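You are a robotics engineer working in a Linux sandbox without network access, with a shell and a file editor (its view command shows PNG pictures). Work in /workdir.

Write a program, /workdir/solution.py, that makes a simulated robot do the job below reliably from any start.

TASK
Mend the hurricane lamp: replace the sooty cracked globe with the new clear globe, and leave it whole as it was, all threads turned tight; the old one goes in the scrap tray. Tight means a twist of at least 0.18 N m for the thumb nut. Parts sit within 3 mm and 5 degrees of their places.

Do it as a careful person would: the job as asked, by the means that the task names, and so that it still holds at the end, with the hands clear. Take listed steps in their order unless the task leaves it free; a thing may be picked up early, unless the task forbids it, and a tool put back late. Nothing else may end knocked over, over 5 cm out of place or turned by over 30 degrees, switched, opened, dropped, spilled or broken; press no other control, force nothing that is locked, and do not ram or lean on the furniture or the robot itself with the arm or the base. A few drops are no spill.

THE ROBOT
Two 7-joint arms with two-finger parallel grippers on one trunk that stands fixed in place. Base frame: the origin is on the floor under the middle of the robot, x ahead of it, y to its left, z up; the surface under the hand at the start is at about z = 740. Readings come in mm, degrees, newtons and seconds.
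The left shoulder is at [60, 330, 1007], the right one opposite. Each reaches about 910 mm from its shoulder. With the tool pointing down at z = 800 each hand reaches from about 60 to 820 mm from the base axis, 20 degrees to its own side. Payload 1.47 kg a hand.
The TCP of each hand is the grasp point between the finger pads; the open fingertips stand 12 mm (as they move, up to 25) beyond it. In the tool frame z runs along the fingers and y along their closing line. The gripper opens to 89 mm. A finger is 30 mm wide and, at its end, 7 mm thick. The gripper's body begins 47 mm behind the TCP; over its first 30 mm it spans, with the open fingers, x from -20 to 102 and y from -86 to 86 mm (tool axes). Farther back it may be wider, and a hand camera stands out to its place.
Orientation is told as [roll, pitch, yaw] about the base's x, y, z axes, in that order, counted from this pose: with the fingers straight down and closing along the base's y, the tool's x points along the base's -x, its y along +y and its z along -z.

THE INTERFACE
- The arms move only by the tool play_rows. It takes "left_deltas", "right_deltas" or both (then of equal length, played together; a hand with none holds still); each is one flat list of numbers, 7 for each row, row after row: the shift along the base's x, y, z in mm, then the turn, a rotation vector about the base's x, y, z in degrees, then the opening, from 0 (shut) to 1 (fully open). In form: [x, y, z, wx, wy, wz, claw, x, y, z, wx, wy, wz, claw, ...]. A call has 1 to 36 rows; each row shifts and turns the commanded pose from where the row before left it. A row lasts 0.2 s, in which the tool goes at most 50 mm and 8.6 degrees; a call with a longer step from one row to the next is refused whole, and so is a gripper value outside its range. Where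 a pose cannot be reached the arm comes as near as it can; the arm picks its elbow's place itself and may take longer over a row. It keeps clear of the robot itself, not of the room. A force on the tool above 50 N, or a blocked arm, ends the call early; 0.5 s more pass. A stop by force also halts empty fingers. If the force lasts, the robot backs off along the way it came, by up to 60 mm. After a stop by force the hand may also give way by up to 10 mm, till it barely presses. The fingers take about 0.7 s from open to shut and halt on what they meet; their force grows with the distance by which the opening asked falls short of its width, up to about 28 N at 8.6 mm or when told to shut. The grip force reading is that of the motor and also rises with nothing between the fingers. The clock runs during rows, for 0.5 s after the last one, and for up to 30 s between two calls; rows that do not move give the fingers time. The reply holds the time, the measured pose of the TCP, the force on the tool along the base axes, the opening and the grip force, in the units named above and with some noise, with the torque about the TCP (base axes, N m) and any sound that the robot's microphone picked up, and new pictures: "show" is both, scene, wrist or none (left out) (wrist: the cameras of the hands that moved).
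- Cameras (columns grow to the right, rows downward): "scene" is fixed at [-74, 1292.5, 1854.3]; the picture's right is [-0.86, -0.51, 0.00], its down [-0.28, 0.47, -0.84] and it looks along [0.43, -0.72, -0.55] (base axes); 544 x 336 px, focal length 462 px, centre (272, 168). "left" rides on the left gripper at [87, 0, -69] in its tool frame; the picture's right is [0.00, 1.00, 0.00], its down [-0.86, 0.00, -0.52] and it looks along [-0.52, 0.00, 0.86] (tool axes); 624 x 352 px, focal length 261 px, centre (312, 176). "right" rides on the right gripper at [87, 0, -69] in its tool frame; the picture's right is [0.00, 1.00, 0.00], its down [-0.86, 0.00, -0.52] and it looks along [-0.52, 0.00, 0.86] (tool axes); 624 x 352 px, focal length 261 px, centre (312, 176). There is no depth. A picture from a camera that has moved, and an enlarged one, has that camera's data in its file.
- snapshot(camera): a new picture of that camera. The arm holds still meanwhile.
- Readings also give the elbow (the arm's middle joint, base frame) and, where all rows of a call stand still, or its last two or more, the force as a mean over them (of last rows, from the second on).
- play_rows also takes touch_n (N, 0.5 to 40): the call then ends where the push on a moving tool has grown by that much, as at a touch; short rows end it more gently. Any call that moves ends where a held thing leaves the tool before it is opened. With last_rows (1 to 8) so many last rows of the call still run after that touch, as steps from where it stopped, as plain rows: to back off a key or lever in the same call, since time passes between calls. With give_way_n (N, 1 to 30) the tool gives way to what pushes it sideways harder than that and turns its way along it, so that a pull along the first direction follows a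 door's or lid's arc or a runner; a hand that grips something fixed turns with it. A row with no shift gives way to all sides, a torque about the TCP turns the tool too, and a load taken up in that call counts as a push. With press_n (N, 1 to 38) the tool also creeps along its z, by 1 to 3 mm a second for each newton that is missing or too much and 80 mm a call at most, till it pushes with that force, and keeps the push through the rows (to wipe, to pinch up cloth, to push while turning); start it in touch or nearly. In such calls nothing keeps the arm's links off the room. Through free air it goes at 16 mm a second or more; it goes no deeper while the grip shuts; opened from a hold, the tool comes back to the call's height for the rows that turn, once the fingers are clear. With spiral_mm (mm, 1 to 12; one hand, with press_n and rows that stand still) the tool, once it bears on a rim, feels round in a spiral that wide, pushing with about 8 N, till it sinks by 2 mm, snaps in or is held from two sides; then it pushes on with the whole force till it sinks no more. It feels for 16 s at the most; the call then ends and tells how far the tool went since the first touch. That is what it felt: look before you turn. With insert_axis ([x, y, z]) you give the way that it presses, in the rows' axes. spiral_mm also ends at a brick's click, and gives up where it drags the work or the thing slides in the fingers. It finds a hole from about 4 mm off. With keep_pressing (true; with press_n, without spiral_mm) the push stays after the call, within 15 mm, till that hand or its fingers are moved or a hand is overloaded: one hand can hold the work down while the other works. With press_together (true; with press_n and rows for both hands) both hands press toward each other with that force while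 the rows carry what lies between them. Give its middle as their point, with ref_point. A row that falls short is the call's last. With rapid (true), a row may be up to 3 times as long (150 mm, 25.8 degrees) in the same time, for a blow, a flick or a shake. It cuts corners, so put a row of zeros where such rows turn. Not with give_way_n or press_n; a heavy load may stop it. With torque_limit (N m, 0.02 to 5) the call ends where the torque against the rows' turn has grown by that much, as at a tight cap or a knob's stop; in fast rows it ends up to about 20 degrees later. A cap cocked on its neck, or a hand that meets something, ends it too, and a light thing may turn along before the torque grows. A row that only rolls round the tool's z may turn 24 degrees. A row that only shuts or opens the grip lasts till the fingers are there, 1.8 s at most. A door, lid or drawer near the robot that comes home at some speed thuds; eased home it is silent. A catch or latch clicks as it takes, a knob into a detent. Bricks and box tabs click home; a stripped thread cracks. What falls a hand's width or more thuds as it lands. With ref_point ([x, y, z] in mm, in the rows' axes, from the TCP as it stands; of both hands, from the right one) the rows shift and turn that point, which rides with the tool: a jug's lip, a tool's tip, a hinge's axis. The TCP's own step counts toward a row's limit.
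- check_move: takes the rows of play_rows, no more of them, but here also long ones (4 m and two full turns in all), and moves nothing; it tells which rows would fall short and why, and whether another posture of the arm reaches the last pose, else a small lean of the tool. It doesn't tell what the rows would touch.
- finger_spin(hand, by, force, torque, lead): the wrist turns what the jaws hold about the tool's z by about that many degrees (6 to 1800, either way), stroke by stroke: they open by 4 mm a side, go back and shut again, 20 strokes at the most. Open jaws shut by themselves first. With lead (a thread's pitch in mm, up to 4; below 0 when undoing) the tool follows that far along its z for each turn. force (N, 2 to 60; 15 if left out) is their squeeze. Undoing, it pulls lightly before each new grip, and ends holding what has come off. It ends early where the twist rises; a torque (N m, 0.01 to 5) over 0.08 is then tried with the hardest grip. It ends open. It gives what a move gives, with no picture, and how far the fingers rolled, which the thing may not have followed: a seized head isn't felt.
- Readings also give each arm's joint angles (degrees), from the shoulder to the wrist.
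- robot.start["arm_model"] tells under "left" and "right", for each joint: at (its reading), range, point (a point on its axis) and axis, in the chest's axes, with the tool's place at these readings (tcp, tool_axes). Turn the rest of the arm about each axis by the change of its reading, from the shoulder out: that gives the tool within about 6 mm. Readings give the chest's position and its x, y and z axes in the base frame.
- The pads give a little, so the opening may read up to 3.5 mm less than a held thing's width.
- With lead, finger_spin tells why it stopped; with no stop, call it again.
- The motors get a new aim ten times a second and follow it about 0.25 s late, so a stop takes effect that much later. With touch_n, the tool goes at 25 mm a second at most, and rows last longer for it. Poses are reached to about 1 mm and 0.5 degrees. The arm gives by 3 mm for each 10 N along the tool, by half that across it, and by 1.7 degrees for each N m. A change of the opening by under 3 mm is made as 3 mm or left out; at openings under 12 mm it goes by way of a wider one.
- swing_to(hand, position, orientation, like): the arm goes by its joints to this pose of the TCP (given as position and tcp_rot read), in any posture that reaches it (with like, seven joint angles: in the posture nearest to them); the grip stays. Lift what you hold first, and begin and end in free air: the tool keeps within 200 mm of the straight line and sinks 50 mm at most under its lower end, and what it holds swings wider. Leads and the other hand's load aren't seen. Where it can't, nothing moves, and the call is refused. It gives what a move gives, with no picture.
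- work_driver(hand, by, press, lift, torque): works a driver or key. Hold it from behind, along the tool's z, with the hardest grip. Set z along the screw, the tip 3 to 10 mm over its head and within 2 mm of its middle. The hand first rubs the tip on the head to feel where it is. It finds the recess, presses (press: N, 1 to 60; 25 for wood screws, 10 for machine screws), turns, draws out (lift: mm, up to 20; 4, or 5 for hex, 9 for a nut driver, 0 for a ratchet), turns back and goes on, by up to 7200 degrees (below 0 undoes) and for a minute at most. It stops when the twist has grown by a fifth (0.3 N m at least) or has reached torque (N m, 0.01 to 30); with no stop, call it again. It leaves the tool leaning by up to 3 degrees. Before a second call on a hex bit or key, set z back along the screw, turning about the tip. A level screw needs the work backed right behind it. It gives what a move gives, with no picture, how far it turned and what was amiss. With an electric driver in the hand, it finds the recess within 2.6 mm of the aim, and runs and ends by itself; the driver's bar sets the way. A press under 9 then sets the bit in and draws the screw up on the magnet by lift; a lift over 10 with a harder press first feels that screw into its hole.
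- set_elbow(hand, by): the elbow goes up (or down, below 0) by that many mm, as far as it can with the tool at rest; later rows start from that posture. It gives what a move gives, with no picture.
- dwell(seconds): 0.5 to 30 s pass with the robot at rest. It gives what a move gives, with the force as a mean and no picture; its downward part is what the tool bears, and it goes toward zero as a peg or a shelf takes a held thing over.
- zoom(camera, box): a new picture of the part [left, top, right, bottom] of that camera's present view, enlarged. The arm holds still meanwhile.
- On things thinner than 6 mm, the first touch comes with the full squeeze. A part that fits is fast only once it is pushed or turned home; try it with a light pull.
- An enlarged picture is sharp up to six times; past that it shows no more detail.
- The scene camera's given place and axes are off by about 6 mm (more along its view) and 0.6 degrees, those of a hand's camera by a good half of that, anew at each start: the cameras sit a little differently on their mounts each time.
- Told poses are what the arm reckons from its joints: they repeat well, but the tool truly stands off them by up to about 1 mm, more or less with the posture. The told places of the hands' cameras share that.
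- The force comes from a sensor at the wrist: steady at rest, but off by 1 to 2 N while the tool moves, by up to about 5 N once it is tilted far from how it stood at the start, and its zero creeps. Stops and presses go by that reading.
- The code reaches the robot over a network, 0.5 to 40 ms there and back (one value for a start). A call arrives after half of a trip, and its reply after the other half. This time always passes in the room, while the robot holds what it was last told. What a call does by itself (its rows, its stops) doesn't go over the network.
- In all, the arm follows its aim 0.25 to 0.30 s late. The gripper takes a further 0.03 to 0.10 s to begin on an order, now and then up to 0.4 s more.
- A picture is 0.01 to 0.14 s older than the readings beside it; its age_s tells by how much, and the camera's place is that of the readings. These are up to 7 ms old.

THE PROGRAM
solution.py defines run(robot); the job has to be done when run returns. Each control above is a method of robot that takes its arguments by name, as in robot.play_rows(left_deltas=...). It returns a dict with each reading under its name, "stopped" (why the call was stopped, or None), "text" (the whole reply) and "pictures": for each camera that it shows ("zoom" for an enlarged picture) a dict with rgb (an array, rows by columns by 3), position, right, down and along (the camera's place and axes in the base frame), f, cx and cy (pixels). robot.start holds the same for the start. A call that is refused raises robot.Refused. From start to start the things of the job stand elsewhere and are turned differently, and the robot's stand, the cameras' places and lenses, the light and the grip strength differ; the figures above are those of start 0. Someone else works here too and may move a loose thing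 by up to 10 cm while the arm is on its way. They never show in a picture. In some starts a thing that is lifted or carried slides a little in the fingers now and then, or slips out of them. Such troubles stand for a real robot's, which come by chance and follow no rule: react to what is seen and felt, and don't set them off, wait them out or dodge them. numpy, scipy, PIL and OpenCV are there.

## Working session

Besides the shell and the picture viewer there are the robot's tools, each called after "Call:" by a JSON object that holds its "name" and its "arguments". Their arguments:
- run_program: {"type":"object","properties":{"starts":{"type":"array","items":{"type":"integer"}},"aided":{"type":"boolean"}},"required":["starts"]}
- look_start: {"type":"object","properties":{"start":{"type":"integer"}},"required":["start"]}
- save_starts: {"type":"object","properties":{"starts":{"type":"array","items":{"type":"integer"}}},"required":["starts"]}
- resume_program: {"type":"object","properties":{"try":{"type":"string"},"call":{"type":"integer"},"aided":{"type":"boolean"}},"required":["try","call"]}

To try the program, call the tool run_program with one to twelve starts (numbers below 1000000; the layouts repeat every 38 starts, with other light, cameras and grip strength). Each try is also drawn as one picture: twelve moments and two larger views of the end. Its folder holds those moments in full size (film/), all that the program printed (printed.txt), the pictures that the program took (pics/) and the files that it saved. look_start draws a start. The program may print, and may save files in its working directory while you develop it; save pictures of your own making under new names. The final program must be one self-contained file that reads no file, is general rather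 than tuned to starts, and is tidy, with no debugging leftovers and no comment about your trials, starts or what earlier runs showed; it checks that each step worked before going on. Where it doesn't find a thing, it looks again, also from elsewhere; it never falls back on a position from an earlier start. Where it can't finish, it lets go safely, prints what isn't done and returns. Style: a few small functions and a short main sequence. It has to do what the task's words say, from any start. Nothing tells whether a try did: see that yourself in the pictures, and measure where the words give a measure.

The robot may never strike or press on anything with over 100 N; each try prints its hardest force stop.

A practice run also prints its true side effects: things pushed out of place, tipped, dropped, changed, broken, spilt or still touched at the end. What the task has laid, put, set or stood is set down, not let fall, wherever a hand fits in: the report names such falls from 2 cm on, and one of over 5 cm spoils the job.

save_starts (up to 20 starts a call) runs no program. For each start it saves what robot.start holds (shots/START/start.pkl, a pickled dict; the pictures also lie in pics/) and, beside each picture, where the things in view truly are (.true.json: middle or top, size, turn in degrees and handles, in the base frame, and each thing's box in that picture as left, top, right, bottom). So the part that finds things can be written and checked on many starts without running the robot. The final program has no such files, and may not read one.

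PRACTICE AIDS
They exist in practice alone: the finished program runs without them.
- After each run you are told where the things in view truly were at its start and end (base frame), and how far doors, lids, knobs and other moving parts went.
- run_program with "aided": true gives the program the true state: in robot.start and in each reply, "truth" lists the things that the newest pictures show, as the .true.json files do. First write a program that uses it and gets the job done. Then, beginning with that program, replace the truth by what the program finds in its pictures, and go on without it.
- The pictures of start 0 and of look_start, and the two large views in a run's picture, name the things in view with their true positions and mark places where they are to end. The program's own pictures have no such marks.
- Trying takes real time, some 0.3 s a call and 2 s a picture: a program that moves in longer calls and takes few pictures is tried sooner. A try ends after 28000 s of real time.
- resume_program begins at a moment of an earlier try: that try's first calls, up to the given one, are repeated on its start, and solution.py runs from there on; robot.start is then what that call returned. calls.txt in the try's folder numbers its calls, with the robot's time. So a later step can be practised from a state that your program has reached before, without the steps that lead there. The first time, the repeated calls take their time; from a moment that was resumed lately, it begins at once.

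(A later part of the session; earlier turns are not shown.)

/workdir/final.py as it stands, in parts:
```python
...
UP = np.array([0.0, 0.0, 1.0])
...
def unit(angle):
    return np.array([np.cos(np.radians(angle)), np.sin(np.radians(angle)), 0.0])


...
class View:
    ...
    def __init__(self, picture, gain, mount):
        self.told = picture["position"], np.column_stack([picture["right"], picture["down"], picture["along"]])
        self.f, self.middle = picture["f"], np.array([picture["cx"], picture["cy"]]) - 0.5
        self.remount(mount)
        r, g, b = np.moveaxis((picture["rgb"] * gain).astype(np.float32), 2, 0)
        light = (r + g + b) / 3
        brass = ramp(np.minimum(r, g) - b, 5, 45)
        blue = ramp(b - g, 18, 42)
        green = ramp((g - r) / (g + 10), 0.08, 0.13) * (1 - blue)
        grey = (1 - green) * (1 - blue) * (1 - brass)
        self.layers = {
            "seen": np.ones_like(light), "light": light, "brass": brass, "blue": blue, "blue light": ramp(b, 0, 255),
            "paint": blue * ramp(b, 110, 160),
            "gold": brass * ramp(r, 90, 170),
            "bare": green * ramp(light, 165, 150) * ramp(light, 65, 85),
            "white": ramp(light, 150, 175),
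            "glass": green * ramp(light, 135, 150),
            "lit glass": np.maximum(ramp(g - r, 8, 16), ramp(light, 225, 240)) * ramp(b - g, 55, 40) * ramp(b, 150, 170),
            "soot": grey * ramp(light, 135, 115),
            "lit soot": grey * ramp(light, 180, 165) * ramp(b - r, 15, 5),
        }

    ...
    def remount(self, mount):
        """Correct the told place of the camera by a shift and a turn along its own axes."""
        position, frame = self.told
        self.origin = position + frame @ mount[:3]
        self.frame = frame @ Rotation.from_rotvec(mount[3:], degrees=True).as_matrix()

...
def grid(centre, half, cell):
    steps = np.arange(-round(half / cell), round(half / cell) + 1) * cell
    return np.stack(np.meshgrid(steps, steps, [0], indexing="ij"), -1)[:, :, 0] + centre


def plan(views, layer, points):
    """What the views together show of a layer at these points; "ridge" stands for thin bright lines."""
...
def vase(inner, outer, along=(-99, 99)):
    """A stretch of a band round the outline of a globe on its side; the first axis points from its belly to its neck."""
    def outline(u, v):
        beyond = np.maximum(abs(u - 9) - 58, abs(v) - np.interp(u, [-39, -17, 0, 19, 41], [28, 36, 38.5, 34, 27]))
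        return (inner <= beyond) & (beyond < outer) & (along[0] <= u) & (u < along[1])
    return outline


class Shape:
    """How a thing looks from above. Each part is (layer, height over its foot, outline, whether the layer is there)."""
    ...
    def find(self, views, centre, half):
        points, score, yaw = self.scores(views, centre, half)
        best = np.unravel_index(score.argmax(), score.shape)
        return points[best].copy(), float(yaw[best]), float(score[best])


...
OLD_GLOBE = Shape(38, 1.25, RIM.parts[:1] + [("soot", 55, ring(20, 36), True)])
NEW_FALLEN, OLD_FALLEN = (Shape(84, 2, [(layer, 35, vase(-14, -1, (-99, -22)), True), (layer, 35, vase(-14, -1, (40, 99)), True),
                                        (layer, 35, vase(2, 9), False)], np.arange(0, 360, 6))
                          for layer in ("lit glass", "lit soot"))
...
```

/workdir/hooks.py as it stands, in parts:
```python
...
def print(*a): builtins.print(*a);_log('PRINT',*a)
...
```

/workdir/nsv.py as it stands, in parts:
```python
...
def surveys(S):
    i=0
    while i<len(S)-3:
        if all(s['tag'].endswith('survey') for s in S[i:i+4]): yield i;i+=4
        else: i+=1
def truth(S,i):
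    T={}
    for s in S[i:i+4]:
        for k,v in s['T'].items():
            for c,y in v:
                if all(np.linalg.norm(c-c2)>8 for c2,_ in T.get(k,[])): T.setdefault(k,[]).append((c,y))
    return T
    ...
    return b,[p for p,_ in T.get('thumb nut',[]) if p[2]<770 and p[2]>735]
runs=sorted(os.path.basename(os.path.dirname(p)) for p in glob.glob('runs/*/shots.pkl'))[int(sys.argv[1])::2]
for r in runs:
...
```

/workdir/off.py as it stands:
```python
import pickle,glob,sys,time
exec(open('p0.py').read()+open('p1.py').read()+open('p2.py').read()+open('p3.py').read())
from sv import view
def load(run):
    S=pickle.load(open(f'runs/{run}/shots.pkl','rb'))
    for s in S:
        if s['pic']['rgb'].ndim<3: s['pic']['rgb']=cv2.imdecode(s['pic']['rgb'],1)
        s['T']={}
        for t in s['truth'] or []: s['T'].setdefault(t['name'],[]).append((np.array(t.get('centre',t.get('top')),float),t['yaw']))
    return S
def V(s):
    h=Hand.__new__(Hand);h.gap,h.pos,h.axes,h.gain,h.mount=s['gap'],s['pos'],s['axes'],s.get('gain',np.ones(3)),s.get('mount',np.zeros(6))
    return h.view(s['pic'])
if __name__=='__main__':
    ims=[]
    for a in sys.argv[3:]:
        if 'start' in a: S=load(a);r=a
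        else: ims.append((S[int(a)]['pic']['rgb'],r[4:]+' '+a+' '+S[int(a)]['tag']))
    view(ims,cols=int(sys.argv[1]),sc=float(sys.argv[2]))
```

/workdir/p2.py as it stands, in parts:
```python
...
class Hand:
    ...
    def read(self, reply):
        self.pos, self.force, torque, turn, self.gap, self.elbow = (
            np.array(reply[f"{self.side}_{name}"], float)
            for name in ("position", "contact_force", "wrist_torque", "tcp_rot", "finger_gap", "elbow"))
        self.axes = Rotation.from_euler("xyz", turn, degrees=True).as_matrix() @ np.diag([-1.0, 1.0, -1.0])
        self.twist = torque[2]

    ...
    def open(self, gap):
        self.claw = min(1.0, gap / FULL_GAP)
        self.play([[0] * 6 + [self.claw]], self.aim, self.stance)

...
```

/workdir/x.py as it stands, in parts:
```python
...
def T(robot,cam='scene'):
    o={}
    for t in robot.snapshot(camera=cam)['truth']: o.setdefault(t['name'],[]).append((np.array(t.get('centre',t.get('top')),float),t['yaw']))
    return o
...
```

Call:
{"name": "resume_program", "arguments": {"try": "040_start123", "call": 233, "aided": true}}

```text
start 123: the program ran to its end; ended at 1320 s after 350 calls; force stops 0; side effects: hurr globe old was dropped, not set down; picture: runs/082_start123/film.png
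truly, at the start (base frame, mm): lamp tank middle [670.0, 351.0, 831.0], turned -178.0 degrees; clear globe middle [465.0, 152.0, 795.0], turned 36.0 degrees; lamp crown middle [670.0, 351.0, 934.0], turned -178.0 degrees; thumb nut middle [738.0, 353.0, 918.0], turned -178.0 degrees; thumb nut middle [602.0, 348.0, 918.0], turned -178.0 degrees; sooty cracked globe middle [670.0, 351.0, 851.0], turned -178.0 degrees; scrap tray top [726.0, 186.0, 744.0], turned 88.0 degrees; perch ring middle [615.0, 620.0, 746.0], turned -90.0 degrees
truly, at the end (base frame, mm): lamp tank middle [671.0, 348.0, 831.0], turned -174.0 degrees; clear globe middle [671.0, 347.0, 851.0], turned 16.0 degrees; lamp crown middle [561.0, 230.0, 776.0], turned -98.0 degrees; thumb nut middle [540.0, 449.0, 747.0], turned -142.0 degrees; thumb nut middle [500.0, 310.0, 747.0], turned 169.0 degrees; sooty cracked globe middle [764.0, 195.0, 780.0], turned 18.0 degrees; scrap tray middle [730.0, 184.0, 752.0], turned 89.0 degrees; leaflet middle [941.0, 229.0, 873.0], turned -87.0 degrees; hanging eye middle [770.0, 590.0, 764.0], turned -90.0 degrees; perch ring middle [615.0, 620.0, 746.0], turned -90.0 degrees; ant moat middle [780.0, 680.0, 752.0], turned -90.0 degrees
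fit new globe: the new globe lies where no hand can get at it
fit new globe: the old globe is not in sight
fit new globe: the new globe lies where no hand can get at it
fit new globe: something is in the way of the left hand
fit new globe: the old globe is not in sight
fit new globe: the new globe lies where no hand can get at it
fit new globe: something is in the way of the left hand
fit new globe: the old globe is not in sight
fit new globe: there is no free way
True
```

```bash
cd /workdir; cat > og.py <<'E'
src=open('nsv.py').read().split('runs=sorted')[0];exec(src)
S=load('082_start123');F=load('040_start123');m=S[-1]['mount']
fv=[V(s) for s in F[:4]]
for v in fv: v.remount(m)
OLD=Shape(84,2,[("lit soot",35,vase(-14,-1),True),("lit soot",35,vase(2,9),False)],np.arange(0,360,6))
c=np.array([755,185,744.]);print('first',OLD_FALLEN.find(fv,c,40)[2],OLD.find(fv,c,40)[2])
def parts(sh,V,p,yaw):
    loc=grid(0,sh.size,sh.cell);o=[]
    for layer,h,outl,there in sh.parts:
        m=plan(V,layer,loc+p+h*UP)[outl(loc@unit(yaw),loc@unit(yaw+90))].mean();o.append(round(float(m if there else 1-m),2))
    return o
from PIL import Image
I=list(surveys(S))
for i in I[:9]:
    vs=[V(s) for s in S[i:i+4]];p,y,s=OLD_FALLEN.find(vs,c,40);T=truth(S,i)
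    print(i,T['sooty cracked globe'][0][0],T['clear globe'][0][0],'new',round(s,2),parts(OLD_FALLEN,vs,p,y),'old',round(OLD.find(vs,c,40)[2],2),'up',round(OLD_GLOBE.find(vs,c,40)[2],2))
im=Image.new('RGB',(1248,352))
for k,i in enumerate((I[2]+1,I[3]+1)): im.paste(Image.fromarray(S[i]['pic']['rgb']),(624*k,0))
im.save('vend.png')
E
OMP_NUM_THREADS=2 python og.py
```

```text
first 0.04274771362543106 0.2177089899778366
1 [739. 175. 781.] [465. 152. 795.] new 0.57 [0.88, 0.79, 0.82] old 0.7 up 0.27
7 [764. 194. 780.] [708. 147. 796.] new 0.29 [0.77, 0.47, 0.78] old 0.67 up 0.29
12 [764. 194. 780.] [708. 147. 796.] new 0.22 [0.85, 0.29, 0.87] old 0.59 up 0.21
16 [764. 194. 780.] [708. 147. 796.] new 0.25 [0.87, 0.3, 0.93] old 0.66 up 0.24
21 [764. 194. 780.] [708. 147. 796.] new 0.26 [0.91, 0.32, 0.89] old 0.65 up 0.24
26 [764. 194. 780.] [708. 147. 796.] new 0.25 [0.92, 0.36, 0.75] old 0.61 up 0.25
30 [764. 194. 780.] [708. 147. 796.] new 0.27 [0.9, 0.33, 0.91] old 0.67 up 0.28
35 [764. 194. 780.] [708. 147. 796.] new 0.25 [0.86, 0.33, 0.9] old 0.65 up 0.2
40 [764. 194. 780.] [708. 146. 796.] new 0.22 [0.87, 0.29, 0.85] old 0.6 up 0.24
```

View /workdir/vend.png

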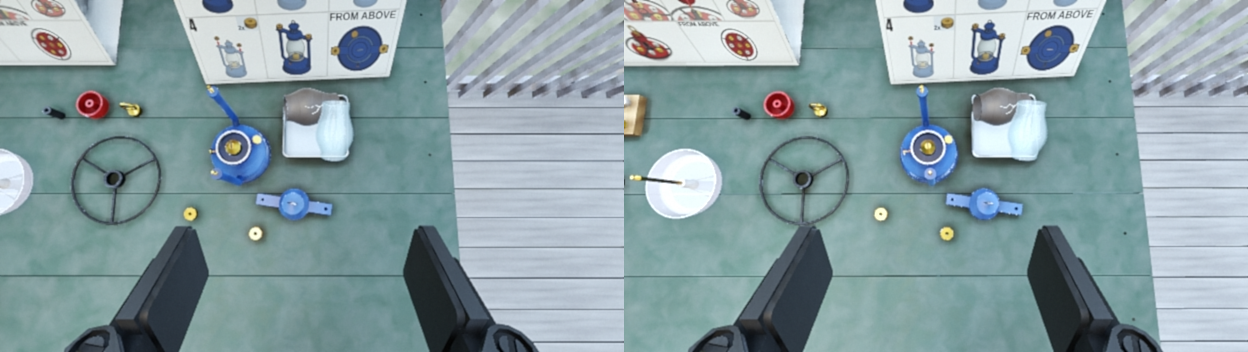

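```bash
cd /workdir && ls && cat mk.sh && wc -l p?.py final.py && cat p0.py p3.py
```

```text
a.txt
aided1.py
an.py
col.py
creep.py
d1023.py
d2015.py
dev.py
e1.py
e2.py
e3.py
e4.py
exp.py
f4.py
f5.py
final.py
final_new.py
final_prev.py
g0.pkl
g1.pkl
gg.py
grips.pkl
gst.py
gsv.py
gv.py
head.py
hooks.py
kin.py
lg.sh
lib0.py
m2.py
m3.py
mem.py
mk.sh
mock.py
mont.py
motion.py
mounts.pkl
moves.py
mv.py
n0.txt
n1.txt
nsv.py
off.py
og.py
ov.py
p0.py
p0_v3.py
p0_v4.py
p0_v5.py
p0_v6.py
p0_v7.py
p0_v8.py
p0_v9.py
p1.py
p1_v2.py
p1_v3.py
p1_v4.py
p1_v5.py
p1_v6.py
p1_v7.py
p1_v8.py
p1_v9.py
p2.py
p2_old.py
p2_v2.py
p2_v3.py
p2_v4.py
p2_v5.py
p2_v6.py
p2_v7.py
p2_v8.py
p2_v9.py
p3.py
p3_old.py
p3_v2.py
p3_v3.py
p3_v4.py
p3_v5.py
p3_v6.py
p3_v7.py
p3_v8.py
p3_v9.py
pics
rl.sh
runs
shots
solution.py
start0
sub.py
sv.py
t.py
t10.py
t2.py
t3.py
t4.py
t5.py
t6.py
t7.py
t8.py
t9.py
tab.py
tw.py
v
v1023.png
vend.png
vis0.py
x.py
#!/bin/bash
cd /workdir; cat p0.py p1.py p2.py p3.py > final.py; cat final.py hooks.py $1 > solution.py; python -m pyflakes final.py 2>/dev/null; python -c "import ast;ast.parse(open('solution.py').read())"; wc -l final.py
    68 p0.py
   190 p1.py
   239 p2.py
   984 p3.py
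  1481 final.py
  2962 total
"""Mend the hurricane lamp: nuts and crown off, old globe into the tray, new globe in, crown and nuts back on.

Lengths are in mm and angles in degrees, in the base frame unless a name says otherwise.
"""
from collections import namedtuple
from contextlib import contextmanager, suppress
from copy import copy
from itertools import product

import cv2
import numpy as np
from scipy import ndimage
from scipy.optimize import least_squares
from scipy.spatial.transform import Rotation

UP = np.array([0.0, 0.0, 1.0])
SHOULDER = {"left": np.array([60.0, 330.0, 1007.0]), "right": np.array([60.0, -330.0, 1007.0])}
FOLDED, STRETCHED, REACH = 245.0, 645.0, 860.0
FULL_GAP = 88.8
CAMERA = np.array([87.0, 0.0, -69.0])

TABLE = 740.0
TABLE_COLOUR = np.array([100.0, 128.0, 126.0])
TRAY_FLOOR = TABLE + 4
GLOBE_SEAT = TABLE + 56
CROWN_SEAT = TABLE + 158
NUT_SEAT = TABLE + 171
STUD_TIP = TABLE + 182
POST_RADIUS = 68.0
GLOBE_HEIGHT = 110.0
NUT_HEIGHT, NUT_FLATS = 14.0, 24.0
THREAD_TURNS, PITCH = 6, 1.0
TIGHT = 0.18
SLIDE = 13.0


class Setback(Exception):
    """A step did not work as meant."""


class FellShort(Setback):
    """An arm could not follow its rows."""


def wrap(angle, period=360.0):
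    return (angle + period / 2) % period - period / 2


def unit(angle):
    return np.array([np.cos(np.radians(angle)), np.sin(np.radians(angle)), 0.0])


def bearing(v):
    return np.degrees(np.arctan2(v[1], v[0]))


def at(xy, z):
    return np.array([xy[0], xy[1], z], float)


def apart(a, b):
    """Distance as seen from above."""
    return np.linalg.norm(np.asarray(a)[..., :2] - np.asarray(b)[..., :2], axis=-1)


def ramp(value, low, high):
    return np.clip((value - low) / (high - low), 0, 1).astype(np.float32)


# ---------------------------------------------------------------- the things

Form = namedtuple("Form", "shape bulk width hold ahead", defaults=(0, 0, 0))


class Thing:
    """Something on the table, with the forms in which it may be found.

    A form gives its shape, its bulk as upright cylinders (offset, bearing, radius, bottom, top), the width across which
    the fingers take it, and how far over and ahead of its foot the TCP then is. `undone` counts a nut's turns off its seat,
    `tilt` is 90 for one on edge and 180 for one upside down, and `misses` are places where it could not be had.
    """

    def __init__(self, name, *forms, fitted=False):
        self.name, self.forms = name, forms
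        self.foot, self.yaw, self.tilt, self.undone, self.misses = None, 0.0, 0, 0.0, []
        self.fitted, self.lost, self.stiff = fitted, False, fitted
        self.take_form(forms[0])

    def take_form(self, form):
        self.shape, self.bulk, self.width, self.hold, self.ahead = form

    def columns(self):
        return [(*(self.foot + offset * unit(self.yaw + turn))[:2], radius, self.foot[2] + bottom, self.foot[2] + top)
                for offset, turn, radius, bottom, top in self.bulk]

    def underside(self):
        return np.array([at((x, y), bottom) + radius * unit(angle)
                         for x, y, radius, bottom, _ in self.columns() for angle in np.arange(0, 360, 800 / radius)])


LAMP_BULK = [(0, 0, 64, 0, 22), (0, 0, 52, 22, 32), (0, 0, 36, 32, 66), (0, 0, 16, 66, 105),
             (68, 0, 7, 30, 182), (68, 180, 7, 30, 182)]
TRAY_BULK = [(0, 0, 75, 0, 25)] + [(60, turn, 33, 0, 25) for turn in (45, 135, 225, 315)]
CROWN_BULK = [(0, 0, 34, 0, 30), (0, 0, 23, 30, 49), (0, 0, 14, 49, 72)] + [(arm, 0, 13, 8, 13) for arm in (-68, -46, 46, 68)]
GLOBE_BULK = [(0, 0, 28, 0, 110), (0, 0, 39, 22, 80)]
FALLEN_BULK = [(-25, 0, 34, 0, 77), (0, 0, 39, 0, 77), (45, 0, 30, 0, 58)]
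NUT_BULK = [(0, 0, 13, 0, 14)]
BY_NECK, BY_BELLY = (FALLEN_BULK, 54, 29, 57), (FALLEN_BULK, 77, 46, 0)

LOOKOUTS = [((430, 330, 1200), 15), ((520, 300, 1200), 40), ((500, 0, 1200), 40), ((420, 20, 1200), 15)]
PARKING = {"left": np.array([360.0, 500.0, 1100.0]), "right": np.array([360.0, -480.0, 1100.0])}
WORKTOP, WORKTOP_SIZE = np.array([560.0, 170.0, TABLE]), 520
HIGH = TABLE + 275
GLOBE_LIFT = 70
TIPPING = (70, -25)
NECK_HEIGHT = 104
TAPS = [(0, 0), (0.9, 0), (0.9, 180), (0.9, 90), (0.9, 270), (1.8, 0), (1.8, 180), (1.5, 50), (1.5, 230), (1.5, 130), (1.5, 310)]


class Bench:
    """The two hands, and what is known of the things before them."""

    def __init__(self, robot):
        self.left, self.right = Hand(robot, "left"), Hand(robot, "right")
        self.lamp = Thing("lamp", Form(TANK, LAMP_BULK, 15))
        self.tray = Thing("scrap tray", Form(TRAY, TRAY_BULK))
        self.crown = Thing("crown", Form(CROWN, CROWN_BULK, 44, 49), fitted=True)
        self.old = Thing("old globe", Form(OLD_GLOBE, GLOBE_BULK, 54, 110), Form(OLD_FALLEN, *BY_BELLY), fitted=True)
        self.new = Thing("new globe", Form(NEW_GLOBE, GLOBE_BULK, 54, 110), Form(NEW_FALLEN, *BY_BELLY))
        self.nuts = [Thing("thumb nut", Form(BRASS_BIT, NUT_BULK, 26, 27), fitted=True) for _ in range(2)]
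        self.parts = [self.crown, self.old, self.new, *self.nuts]
        self.views, self.first_views = [], []
        self.bad_spots, self.failed_holds, self.way_back, self.surveys = [], [], [], 0

    def post(self, nut):
        """The foot of the post that this nut belongs on."""
        return self.lamp.foot + POST_RADIUS * unit(self.lamp.yaw + 180 * self.nuts.index(nut))

    def seat(self, part):
        if part in self.nuts:
            return at(self.post(part), NUT_SEAT + PITCH * np.clip(part.undone, 0, THREAD_TURNS))
        return at(self.lamp.foot, CROWN_SEAT if part is self.crown else GLOBE_SEAT)

    def place_lamp(self, centre, yaw):
        self.lamp.foot, self.lamp.yaw = at(centre, TABLE), self.lamp.yaw + wrap(yaw - self.lamp.yaw, 180)
        for part in self.parts:
            if part.fitted:
                part.foot, part.yaw = self.seat(part), self.lamp.yaw

    def post_shape(self):
        return NUTS if all(nut.fitted for nut in self.nuts) else POSTS

    def columns(self, *but):
        """All that is in the way: the things that are not in hand, and the right arm while it is at the lamp."""
        but = [*but, self.left.load, self.right.load]
        things = [thing for thing in (self.lamp, self.tray, *self.parts) if thing.foot is not None and thing not in but]
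        things += [self.right] if self.way_back else []
        return np.reshape([column for thing in things for column in thing.columns()], (-1, 5))


# ---------------------------------------------------------------- getting about

def travel(bench, hand, point, stance):
    """Go across at the lowest height that clears everything: an empty hand above all things, glass close over the table.

    A tool that leans well to the side at either end goes across upright, so that the wrist does not wind up.
    """
    columns, here, there = bench.columns(), (hand.aim, hand.stance), (hand.within_reach(point, stance), stance)
    sideways = any(abs(s[1]) > 20 and abs(s[0] - hand.outward(p)) > 55 for p, s in (here, there))
    upright = [(p, s * [1, 0, 1]) for p, s in (here, there) if sideways and abs(stance[0] - hand.stance[0]) > 20]
    ends = [hand.clearance(*pose, columns) - 2 for pose in (here, there)]
    lowest = point[2] if hand.load or apart(point, hand.aim) < 25 else max(point[2], HIGH)
    if hand.load in (bench.old, bench.new) and abs(stance[1] - hand.stance[1]) < 1:
        lowest = min(lowest, hand.aim[2])
    for margin, height in product((8, 2), np.arange(lowest, lowest + 300, 10)):
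        poses = [here, *((hand.within_reach(at(p, height), s), s) for p, s in (here, *upright, there)), there]
        margins = [min(margin, ends[0]), margin + 1, *[margin + 1] * len(upright), min(margin, ends[1])]
        if all(hand.way_clearance(a, b, columns) > least for a, b, least in zip(poses, poses[1:], margins)):
            break
    else:
        raise Setback("there is no free way")
    for goal, pose in poses[1:]:
        if goal is there[0] and goal[2] + 15 < min(hand.aim[2], HIGH):
            hand.creep(goal, touch=15)
        elif np.linalg.norm(goal - hand.aim) + abs(pose - hand.stance).sum() > 1:
            hand.move(goal, pose, step=18 if hand.load else 35)


def park(bench, hand):
    point = PARKING[hand.side]
    if np.linalg.norm(hand.aim - point) > 5 or hand.stance is None:
        if hand.stance is not None and hand.stance[2] == 0:
            try:
                travel(bench, hand, point, hand.facing(point))
            except FellShort:
                upright = hand.facing(hand.aim)
                hand.swing(hand.within_reach(at(hand.aim, point[2]), upright), upright)
        hand.swing(point, hand.facing(point))


def grip_point(part, foot, stance):
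    """Where the TCP takes a part that stands at `foot`."""
    axes = axes_of(stance)
    if part.bulk is GLOBE_BULK:
        return foot + part.hold * UP - 6 * axes[:, 2]
    tip, lean = tip_length(part.width), np.radians(stance[1])
    touch = axes @ [-np.clip(stance[1] / 2, -10, 10), 0, tip - 4] - part.ahead * unit(part.yaw)
    return at(foot - touch, foot[2] + part.hold - tip + tip * np.cos(lean) + 15 * abs(np.sin(lean)))


def best_stance(bench, hand, part, foot, lean, swivels=range(-150, 151, 10), others=()):
    """The stance with this lean that handles the part at `foot` with most room, or None if none will do."""
    columns, rated = np.vstack([bench.columns(part), *others]), []
    for swivel in swivels:
        stance = hand.facing(foot, swivel, lean)
        point = grip_point(part, foot, stance)
        lifted = point + (GLOBE_LIFT * UP + 20 * unit(hand.outward(foot)) if part.bulk is GLOBE_BULK else 15 * UP)
        back = point - 55 * axes_of(stance)[:, 2]
        if hand.reaches(point, stance) and hand.reaches(lifted, stance) and hand.at_ease(point, stance):
            above = np.linspace(point, hand.within_reach(at(point, HIGH), stance), 9)
            room = min(hand.clearance(p, stance, columns, part.width + 18) for p in (*above, back))
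            if room > 4 + abs(lean) / 5:
                rated.append((min(room, 25) - abs(swivel) / 15, stance))
    return max(rated, key=lambda pair: pair[0])[1] if rated else None


def plan_carry(bench, hands, part, target):
    """The hand that needs the least lean to carry the part to the target, the left for choice, and its stances at both ends."""
    choices = sorted(product(range(-12, 61, 4), hands), key=lambda pair: abs(pair[0] - 1) + 14 * (pair[1] is bench.right))
    for lean, hand in [*choices, *product((-18, -24, -30), hands)]:
        stances = [best_stance(bench, hand, part, foot, lean) for foot in (part.foot, target)]
        if all(stance is not None for stance in stances):
            return hand, *stances
    raise Setback(f"the {part.name} is out of reach")


def bare_table(views):
    """Places on the table, and how far round each of them it is bare."""
    points = grid(WORKTOP, WORKTOP_SIZE, 2)
    bare = np.max([view.sample("bare", points) * view.sample("seen", points) for view in views], 0)
    patches = ndimage.label(ndimage.gaussian_filter(bare, 1) > 0.4)[0]
    table = patches == np.bincount(patches[patches > 0], minlength=2).argmax()
    return points[::10, ::10], 2 * ndimage.distance_transform_edt(table)[::10, ::10]


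def free_spot(bench, hand, part, lean):
    """A bare place near the lamp and handy for the left hand, and the stance in which this hand sets the part down there.

    Whatever else the survey shows on the table is taken to be tall, unless that leaves no place.
    """
    (points, free), columns = bare_table(bench.views), bench.columns(part)
    known = np.min([apart(points, (x, y)) - radius - 15 for x, y, radius, *_ in [*columns, *bench.bad_spots]], 0)
    clutter = points[(free == 0) & (ndimage.maximum_filter(free, 3) > 0) & (known > 15)]
    room = np.minimum(free, known) - part.bulk[0][2]
    span, way = apart(points, SHOULDER["left"]), apart(points, bench.lamp.foot)
    fit = (room > 25) & (span > (450 if part.tilt else 350)) & (span < 660) & (way > 150)
    spots = points[fit][np.argsort((way - 2 * np.minimum(room, 70) + 0.2 * span)[fit])]
    uses = [(hand, lean), (bench.left, 0), (bench.left, TIPPING[0])][:3 if part.tilt == 180 else 2]
    for height, spot in product((125, 40), spots):
        others = [(x, y, 5, TABLE, TABLE + height) for x, y, _ in clutter[apart(clutter, spot) < 380]]
        if all(best_stance(bench, user, part, spot, needed, others=others) is not None for user, needed in uses):
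            stance = best_stance(bench, hand, part, spot, lean, others=others)
            if hand.clearance(grip_point(part, spot, stance), stance, np.vstack([columns, *others]), 60) > 20:
                return spot, stance
    raise Setback(f"there is no free place for the {part.name}")


# ---------------------------------------------------------------- finding things

def survey(bench):
    """Look over the whole table from several places, and find the lamp."""
    hand, views = bench.left, []
    park(bench, bench.right)
    if hand.stance is not None:
        park(bench, hand)
    hand.swing(LOOKOUTS[0][0], (0, LOOKOUTS[0][1], 0))
    hand.open(FULL_GAP)
    aside = 110 * np.sin(2.2 * bench.surveys)
    for (x, y, z), lean in LOOKOUTS:
        hand.move(np.array([x, y + aside, z]), (0, lean, 0))
        views.append(hand.look())
    bench.views, bench.surveys = views, bench.surveys + 1
    centre, _, score = TANK.find(views, WORKTOP, WORKTOP_SIZE)
    centre, yaw, post_score = bench.post_shape().find(views, centre, 15)
    if score < 0.35 or post_score < 0.2:
        raise Setback("the lamp is not in sight")
    bench.place_lamp(centre, yaw)


def side_on(bench):
    """The left hand's swivel for closing along the line of the posts; a crown in it then hangs the way round that it sat."""
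    hand, lamp = bench.left, bench.lamp
    swivel = wrap(lamp.yaw - hand.outward(lamp.foot) - (hand.load_yaw if hand.load is bench.crown else 90))
< truncated lines 411-817 >
...e)
    park(bench, hand)


def edge_stance(bench, nut):
    """The stance that takes a nut that is on edge with its collar away from the camera, if any."""
    hand, view = bench.left, look_down(bench, nut.foot, 220)
    foot, nut.yaw, score = NUT_ON_EDGE.find([hand.zoom(view, nut.foot + 12 * UP, 40)], nut.foot, 12)
    if score > 0.4:
        nut.foot = foot
        return best_stance(bench, hand, nut, foot, 0, [np.clip(wrap(nut.yaw - hand.outward(foot)), -160, 160)])


def lay_nut_flat(bench, nut):
    """See that a loose nut lies collar down and free, and give the stance that takes it."""
    hand = bench.left
    for _ in range(8):
        stance = best_stance(bench, hand, nut, nut.foot, 0)
        if stance is not None:
            pinpoint(bench, hand, nut, stance)
            if nut.tilt == 0:
                return stance
            stance = edge_stance(bench, nut) if nut.tilt == 90 else None
        if stance is not None:
            tip_nut(bench, nut, stance, 60)
            continue
        fetch(bench, nut)
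        stance = best_stance(bench, hand, nut, nut.foot, TIPPING[0])
        if nut.tilt == 180 and stance is not None:
            tip_nut(bench, nut, stance, TIPPING[1])
    raise Setback("a thumb nut will not lie flat")


def start_nut(bench, nut):
    """Set a nut on its stud and give it its first turns."""
    hand = bench.left
    remove_nut(bench, nut)
    pick(bench, hand, nut, lay_nut_flat(bench, nut), 15)
    seat = bench.seat(nut)
    travel(bench, hand, seat + (nut.hold + 28) * UP, hand.facing(seat, 150))
    top = hand.pos + hand.axes @ hand.load_foot + NUT_HEIGHT * UP
    view = hand.zoom(hand.look(), [top, at(seat, STUD_TIP)], 18)
    tip = fit_circle(view, "light", stud_tip(view, seat), 2.0)[0]
    hole, radius = fit_circle(view, "light", NUT_HOLE.find([view], top, 5)[0], 3.85, edge=-1)
    if radius < 3.72:
        raise Setback("a thumb nut has slid in the fingers")
    tap_home(hand, at(tip - (hole - hand.pos), seat[2] + nut.hold), STUD_TIP - seat[2])
    hand.load, nut.fitted, nut.foot = None, True, at(tip, seat[2])
    hand.move(hand.aim, press_n=3, rest=1)
    turn_nut(hand, nut, -300, torque_limit=0.15)
    regrip(bench, nut, 150)
    turn_nut(hand, nut, -300, torque_limit=0.15)
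    if not holds_fast(hand):
        nut.foot, nut.fitted, nut.undone = hand.pos - nut.hold * UP, False, THREAD_TURNS
        hand.take(nut)
        raise Setback("a thumb nut has not caught its thread")
    leave_nut(hand)


def run_down(bench, nut):
    """Turn a nut down its thread until it meets the crown."""
    for _ in range(10):
        if not turn_nut(bench.left, nut, -300, turn=24 if nut.undone > 1.5 else 8, torque_limit=0.1) and nut.undone < 1.5:
            return
        regrip(bench, nut, 150)
    raise Setback("a thumb nut does not run down")


def nip_up(hand):
    """Turn a seated nut on in short steps, well past the twist that counts as tight, and tell the highest twist felt."""
    twists = []
    for _ in range(35):
        hand.roll(-4, rest=1)
        twist = hand.twist - hand.idle_twist
        if twists or (twist > TIGHT and hand.gap < NUT_FLATS + 0.7):
            twists.append(twist)
        if len(twists) == 5:
            break
    return max(twists, default=0)


def tighten_nut(bench, nut):
    measure_lamp(bench)
    with lamp_held(bench, [nut]):
        close_on_nut(bench, nut, 150)
        run_down(bench, nut)
        regrip(bench, nut, 70)
        if nip_up(bench.left) < 1.2 * TIGHT:
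            raise Setback("a thumb nut does not come tight")
        leave_nut(bench.left)


# ---------------------------------------------------------------- crown and globes

def crown_stance(bench):
    """An upright stance that takes the crown with its arms along the closing line, so that the camera sees both holes."""
    hand, crown, lamp = bench.left, bench.crown, bench.lamp
    as_taken_off = hand.outward(lamp.foot) + side_on(bench) + crown.yaw - lamp.yaw
    swivels = wrap(as_taken_off + np.array([0, 180]) - hand.outward(crown.foot))
    stances = (best_stance(bench, hand, crown, crown.foot, 0, [swivel]) for swivel in swivels[abs(swivels) <= 160])
    return next((stance for stance in stances if stance is not None), None)


def sight_crown(hand):
    """Measure by its two holes how the crown really sits in the fingers."""
    crown, arms = hand.load, unit(hand.stance[0] + hand.load_yaw)
    holes = hand.pos + hand.axes @ hand.load_foot + 13 * UP + POST_RADIUS * np.array([arms, -arms])
    view = hand.zoom(hand.look(), holes, 20)
    holes = np.array([fit_circle(view, "blue light", CROWN_HOLE.find([view], hole, 26)[0], 3.7, edge=-1)[0] for hole in holes])
    holes = view.origin + (holes - view.origin) * 2 * POST_RADIUS / apart(*holes)
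    crown.foot, crown.yaw = holes.mean(0) - 13 * UP, bearing(holes[0] - holes[1])
    _, aside, below = (crown.foot - hand.pos) @ hand.axes
    if abs(aside) > 3 or not -3 < below - crown.hold < SLIDE + 5:
        raise Setback("the crown hangs badly in the fingers")
    hand.take(crown)


def remove_crown(bench):
    hand, crown = bench.left, bench.crown
    if crown.fitted:
        measure_lamp(bench)
        hand.open(crown.width + 18)
        travel(bench, hand, at(crown.foot, HIGH), hand.stance)
        pick(bench, hand, crown, hand.stance, 26 + SLIDE)
        put_aside(bench, hand)


def fit_crown(bench):
    hand, crown, lamp = bench.left, bench.crown, bench.lamp
    remove_crown(bench)
    if crown_stance(bench) is None:
        fetch(bench, crown)
    pinpoint(bench, hand, crown, plan_carry(bench, [hand], crown, crown.foot)[1])
    stance = crown_stance(bench)
    if stance is None:
        raise Setback("the crown is hemmed in")
    pick(bench, hand, crown, stance, 15)
    measure_lamp(bench)
    sight_crown(hand)
    stance = hand.stance + [wrap(lamp.yaw - crown.yaw, 180), 0, 0]
    point = hand.carrying_to(bench.seat(crown), stance)
    hand.move(point + 26 * UP, stance, step=10)
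    tap_home(hand, point, STUD_TIP - CROWN_SEAT - 8)
    crown.fitted = True
    let_go(hand, CROWN_SEAT)
    measure_lamp(bench)


def fallen_grip(bench, globe):
    """A hand and stance that take a fallen globe: by its neck where there is room for that, or else by its belly, if at all."""
    grips = [*product([BY_NECK], (-10, 0), [0]), *product([BY_BELLY], (0, 12, -12, 24, 36, 48), (0, 180))]
    for (grip, lean, turn), hand in product(grips, (bench.left, bench.right)):
        globe.take_form(Form(globe.shape, *grip))
        swivel = np.clip(wrap(globe.yaw + turn - hand.outward(globe.foot)), -160, 160)
        stance = best_stance(bench, hand, globe, globe.foot, lean, [swivel])
        if stance is not None:
            return hand, stance
    return None, None


def plan_push(bench, globe):
    """The hand, starting point, stance and stroke with which shut fingertips push a fallen globe lengthwise into the open."""
    columns, tips = bench.columns(globe), Thing("fingertips", Form(None, [], -18, 52))
    leans, ends = (0, -10, 10, -20, 20, -30, 30, 45), ((0, 88), (180, 108))
    for lean, hand, (turn, behind) in product(leans, (bench.left, bench.right), ends):
        way = unit(globe.yaw + turn)
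        start, passed = globe.foot - behind * way, [columns - [*span * way, 0, 0] for span in (40, 80)]
        end = globe.foot + 60 * way
        if (apart(columns, end) - columns[:, 2]).min() > 45 and apart(end, SHOULDER[hand.side]) < 780:
            stance = best_stance(bench, hand, tips, start, lean, others=passed)
            if stance is not None:
                return hand, grip_point(tips, start, stance), stance, 85 * way
    raise Setback(f"the {globe.name} lies where no hand can get at it")


def push_clear(bench, globe):
    hand, point, stance, stroke = plan_push(bench, globe)
    park(bench, bench.left if hand is bench.right else bench.right)
    hand.open(0)
    travel(bench, hand, point, stance)
    hand.move(hand.within_reach(point + stroke, stance), step=3, touch_n=8)
    globe.foot = globe.foot + 0.7 * at(hand.pos - point, 0)
    hand.move(hand.aim - stroke / 8 + 10 * UP, step=5)
    park(bench, bench.right)


def stand_up(bench, globe):
    """If a globe has fallen over, take it by its neck and stand it up with a level hand; lay it in the open first if need be."""
    for _ in range(6):
        if globe.bulk is FALLEN_BULK:
            search(bench, globe, [look_down(bench, globe.foot, 330)])
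        if globe.bulk is GLOBE_BULK:
            return
        hand, stance = fallen_grip(bench, globe)
        if hand is None:
            push_clear(bench, globe)
            continue
        if hand is bench.right:
            park(bench, bench.left)
        hand.open(globe.width + 18)
        travel(bench, hand, grip_point(globe, globe.foot, stance) - 32 * axes_of(stance)[:, 2], stance)
        pick(bench, hand, globe, stance, 15)
        if globe.ahead:
            globe.take_form(globe.forms[0])
            spot, stance = free_spot(bench, hand, globe, 90)
            hand.load_foot = -NECK_HEIGHT * UP @ axes_of(stance)
            set_down(bench, hand, spot, stance)
        else:
            put_aside(bench, hand)
        park(bench, hand)
    raise Setback(f"the {globe.name} will not stand")


def sight_tray(bench, hand, stance):
    """Make sure of the tray from beside it, where the globe in the hand does not hide it."""
    tray, columns = bench.tray, bench.columns()
    points = [hand.within_reach(hand.carrying_to(at(tray.foot + span * unit(stance[0] + turn), TABLE + 135), stance), stance)
              for span, turn in product((130, 95), (90, -90))]
    travel(bench, hand, min(points, key=lambda p: apart(p, hand.aim) - 30 * min(hand.clearance(p, stance, columns), 12)), stance)
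    foot, yaw, score = TRAY.find([hand.look()], tray.foot, 130)
    if score < (0.25 if apart(foot, tray.foot) < 20 else 0.5):
        raise Setback("the scrap tray is not where it was")
    tray.foot, tray.yaw = foot, yaw


def scrap_old_globe(bench):
    old, tray = bench.old, bench.tray
    if old.bulk is FALLEN_BULK and old.foot[2] == TRAY_FLOOR:
        return
    stand_up(bench, old)
    hand, start, end = plan_or_fetch(bench, [bench.left, bench.right], old, at(tray.foot, TRAY_FLOOR))
    from_lamp = old.fitted
    if hand is bench.right:
        if from_lamp:
            pinpoint(bench, bench.left, old, plan_carry(bench, [bench.left], old, old.foot)[1])
        park(bench, bench.left)
    pinpoint(bench, hand, old, start)
    pick(bench, hand, old, start, GLOBE_LIFT if from_lamp else 15)
    if from_lamp:
        hand.move(gate(bench, hand, start, tray.foot), step=15)
    sight_tray(bench, hand, end)
    set_down(bench, hand, at(tray.foot, TRAY_FLOOR), end, 23)
    if OLD_GLOBE.find([hand.look()], old.foot, 15)[2] < 0.25:
        raise Setback("the old globe does not stand in the tray")
    park(bench, bench.right)


def fit_new_globe(bench):
    hand, new, lamp = bench.left, bench.new, bench.lamp
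    if not new.fitted:
        stand_up(bench, new)
        measure_lamp(bench)
        _, start, end = plan_or_fetch(bench, [hand], new, bench.seat(new))
        pinpoint(bench, hand, new, start)
        pick(bench, hand, new, start, 12)
        travel(bench, hand, gate(bench, hand, end, new.foot), end)
        hand.move(hand.carrying_to(bench.seat(new) + GLOBE_LIFT * UP, end), step=15)
        if GALLERY.find([hand.look()], lamp.foot, 6)[2] < 0.3:
            raise Setback("the lamp is not where it was")
        seat_globe(bench, hand)
    for _ in range(3):
        view = measure_lamp(bench)
        foot = RIM.find([view], bench.seat(new), 8)[0]
        rim, _ = fit_circle(view, "light", foot + GLOBE_HEIGHT * UP, 25.7, edge=0)
        if apart(rim, lamp.foot) < 1.5:
            return
        new.foot = at(rim, GLOBE_SEAT)
        stance = plan_carry(bench, [hand], new, new.foot)[1]
        travel(bench, hand, at(lamp.foot, HIGH), stance)
        pick(bench, hand, new, stance, 5)
        seat_globe(bench, hand)
    raise Setback("the new globe does not stand in the middle of the lamp")


def seat_globe(bench, hand):
    point = hand.carrying_to(bench.seat(bench.new), hand.stance)
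    hand.settle(at(point, min(hand.aim[2], point[2] + SLIDE + 12)))
    if hand.lower(at(hand.aim, point[2])) > SLIDE + 5:
        raise Setback("the new globe does not go down into its seat")
    bench.new.fitted = True
    let_go(hand, GLOBE_SEAT)


# ---------------------------------------------------------------- the job

def get_bearings(bench):
    calibrate(bench)
    take_stock(bench)
    bench.first_views = past_lamp(bench, bench.new)


def finish(bench):
    measure_lamp(bench)
    park(bench, bench.left)


def stand_clear(bench):
    """Put down whatever is held and take both hands up."""
    for hand in (bench.left, bench.right):
        if hand.load:
            hand.sag = min(hand.sag + SLIDE, 4 * SLIDE)
            with suppress(Setback):
                hand.move(hand.within_reach(hand.aim + 25 * UP, hand.stance), step=8)
        if hand.load:
            put_aside(bench, hand)
        elif hand.stance is not None and hand.stance[2] == 0:
            hand.open(max(40, hand.gap + 10))
            with suppress(FellShort):
                hand.move(hand.within_reach(at(hand.aim, max(hand.aim[2], HIGH)), hand.stance), step=15)
    free_lamp(bench)


def persist(bench, step, *arguments):
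    """Do a step; after a setback look over the table afresh and try again."""
    for attempt in range(12):
        try:
            if attempt or not bench.views:
                stand_clear(bench)
                survey(bench)
                if step is not get_bearings:
                    take_stock(bench)
            step(bench, *arguments)
            return True
        except Setback as setback:
            print(f"{step.__name__.replace('_', ' ')}: {setback}")
    return False


def give_up(bench):
    """Put down what is held, at worst where it hangs, and open the hands."""
    if not persist(bench, stand_clear):
        for hand in (bench.left, bench.right):
            with suppress(Setback):
                if hand.load:
                    hand.move(at(hand.aim, TABLE), step=3, touch_n=3)
            with suppress(Setback):
                hand.load = None
                hand.open(hand.gap + 15)
                hand.move(hand.aim - 55 * hand.axes[:, 2], step=15)


def run(robot):
    bench = Bench(robot)
    steps = [(get_bearings,), *((remove_nut, nut) for nut in bench.nuts), (remove_crown,),
             (scrap_old_globe,), (fit_new_globe,), (fit_crown,), *((start_nut, nut) for nut in bench.nuts),
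             *((tighten_nut, nut) for nut in bench.nuts), (finish,)]
    while steps and persist(bench, *steps[0]):
        steps.pop(0)
    if steps:
        give_up(bench)
        print("Not done:", ", ".join(step[0].__name__.replace("_", " ") for step in steps))
    else:
        print("The lamp is mended.")
```

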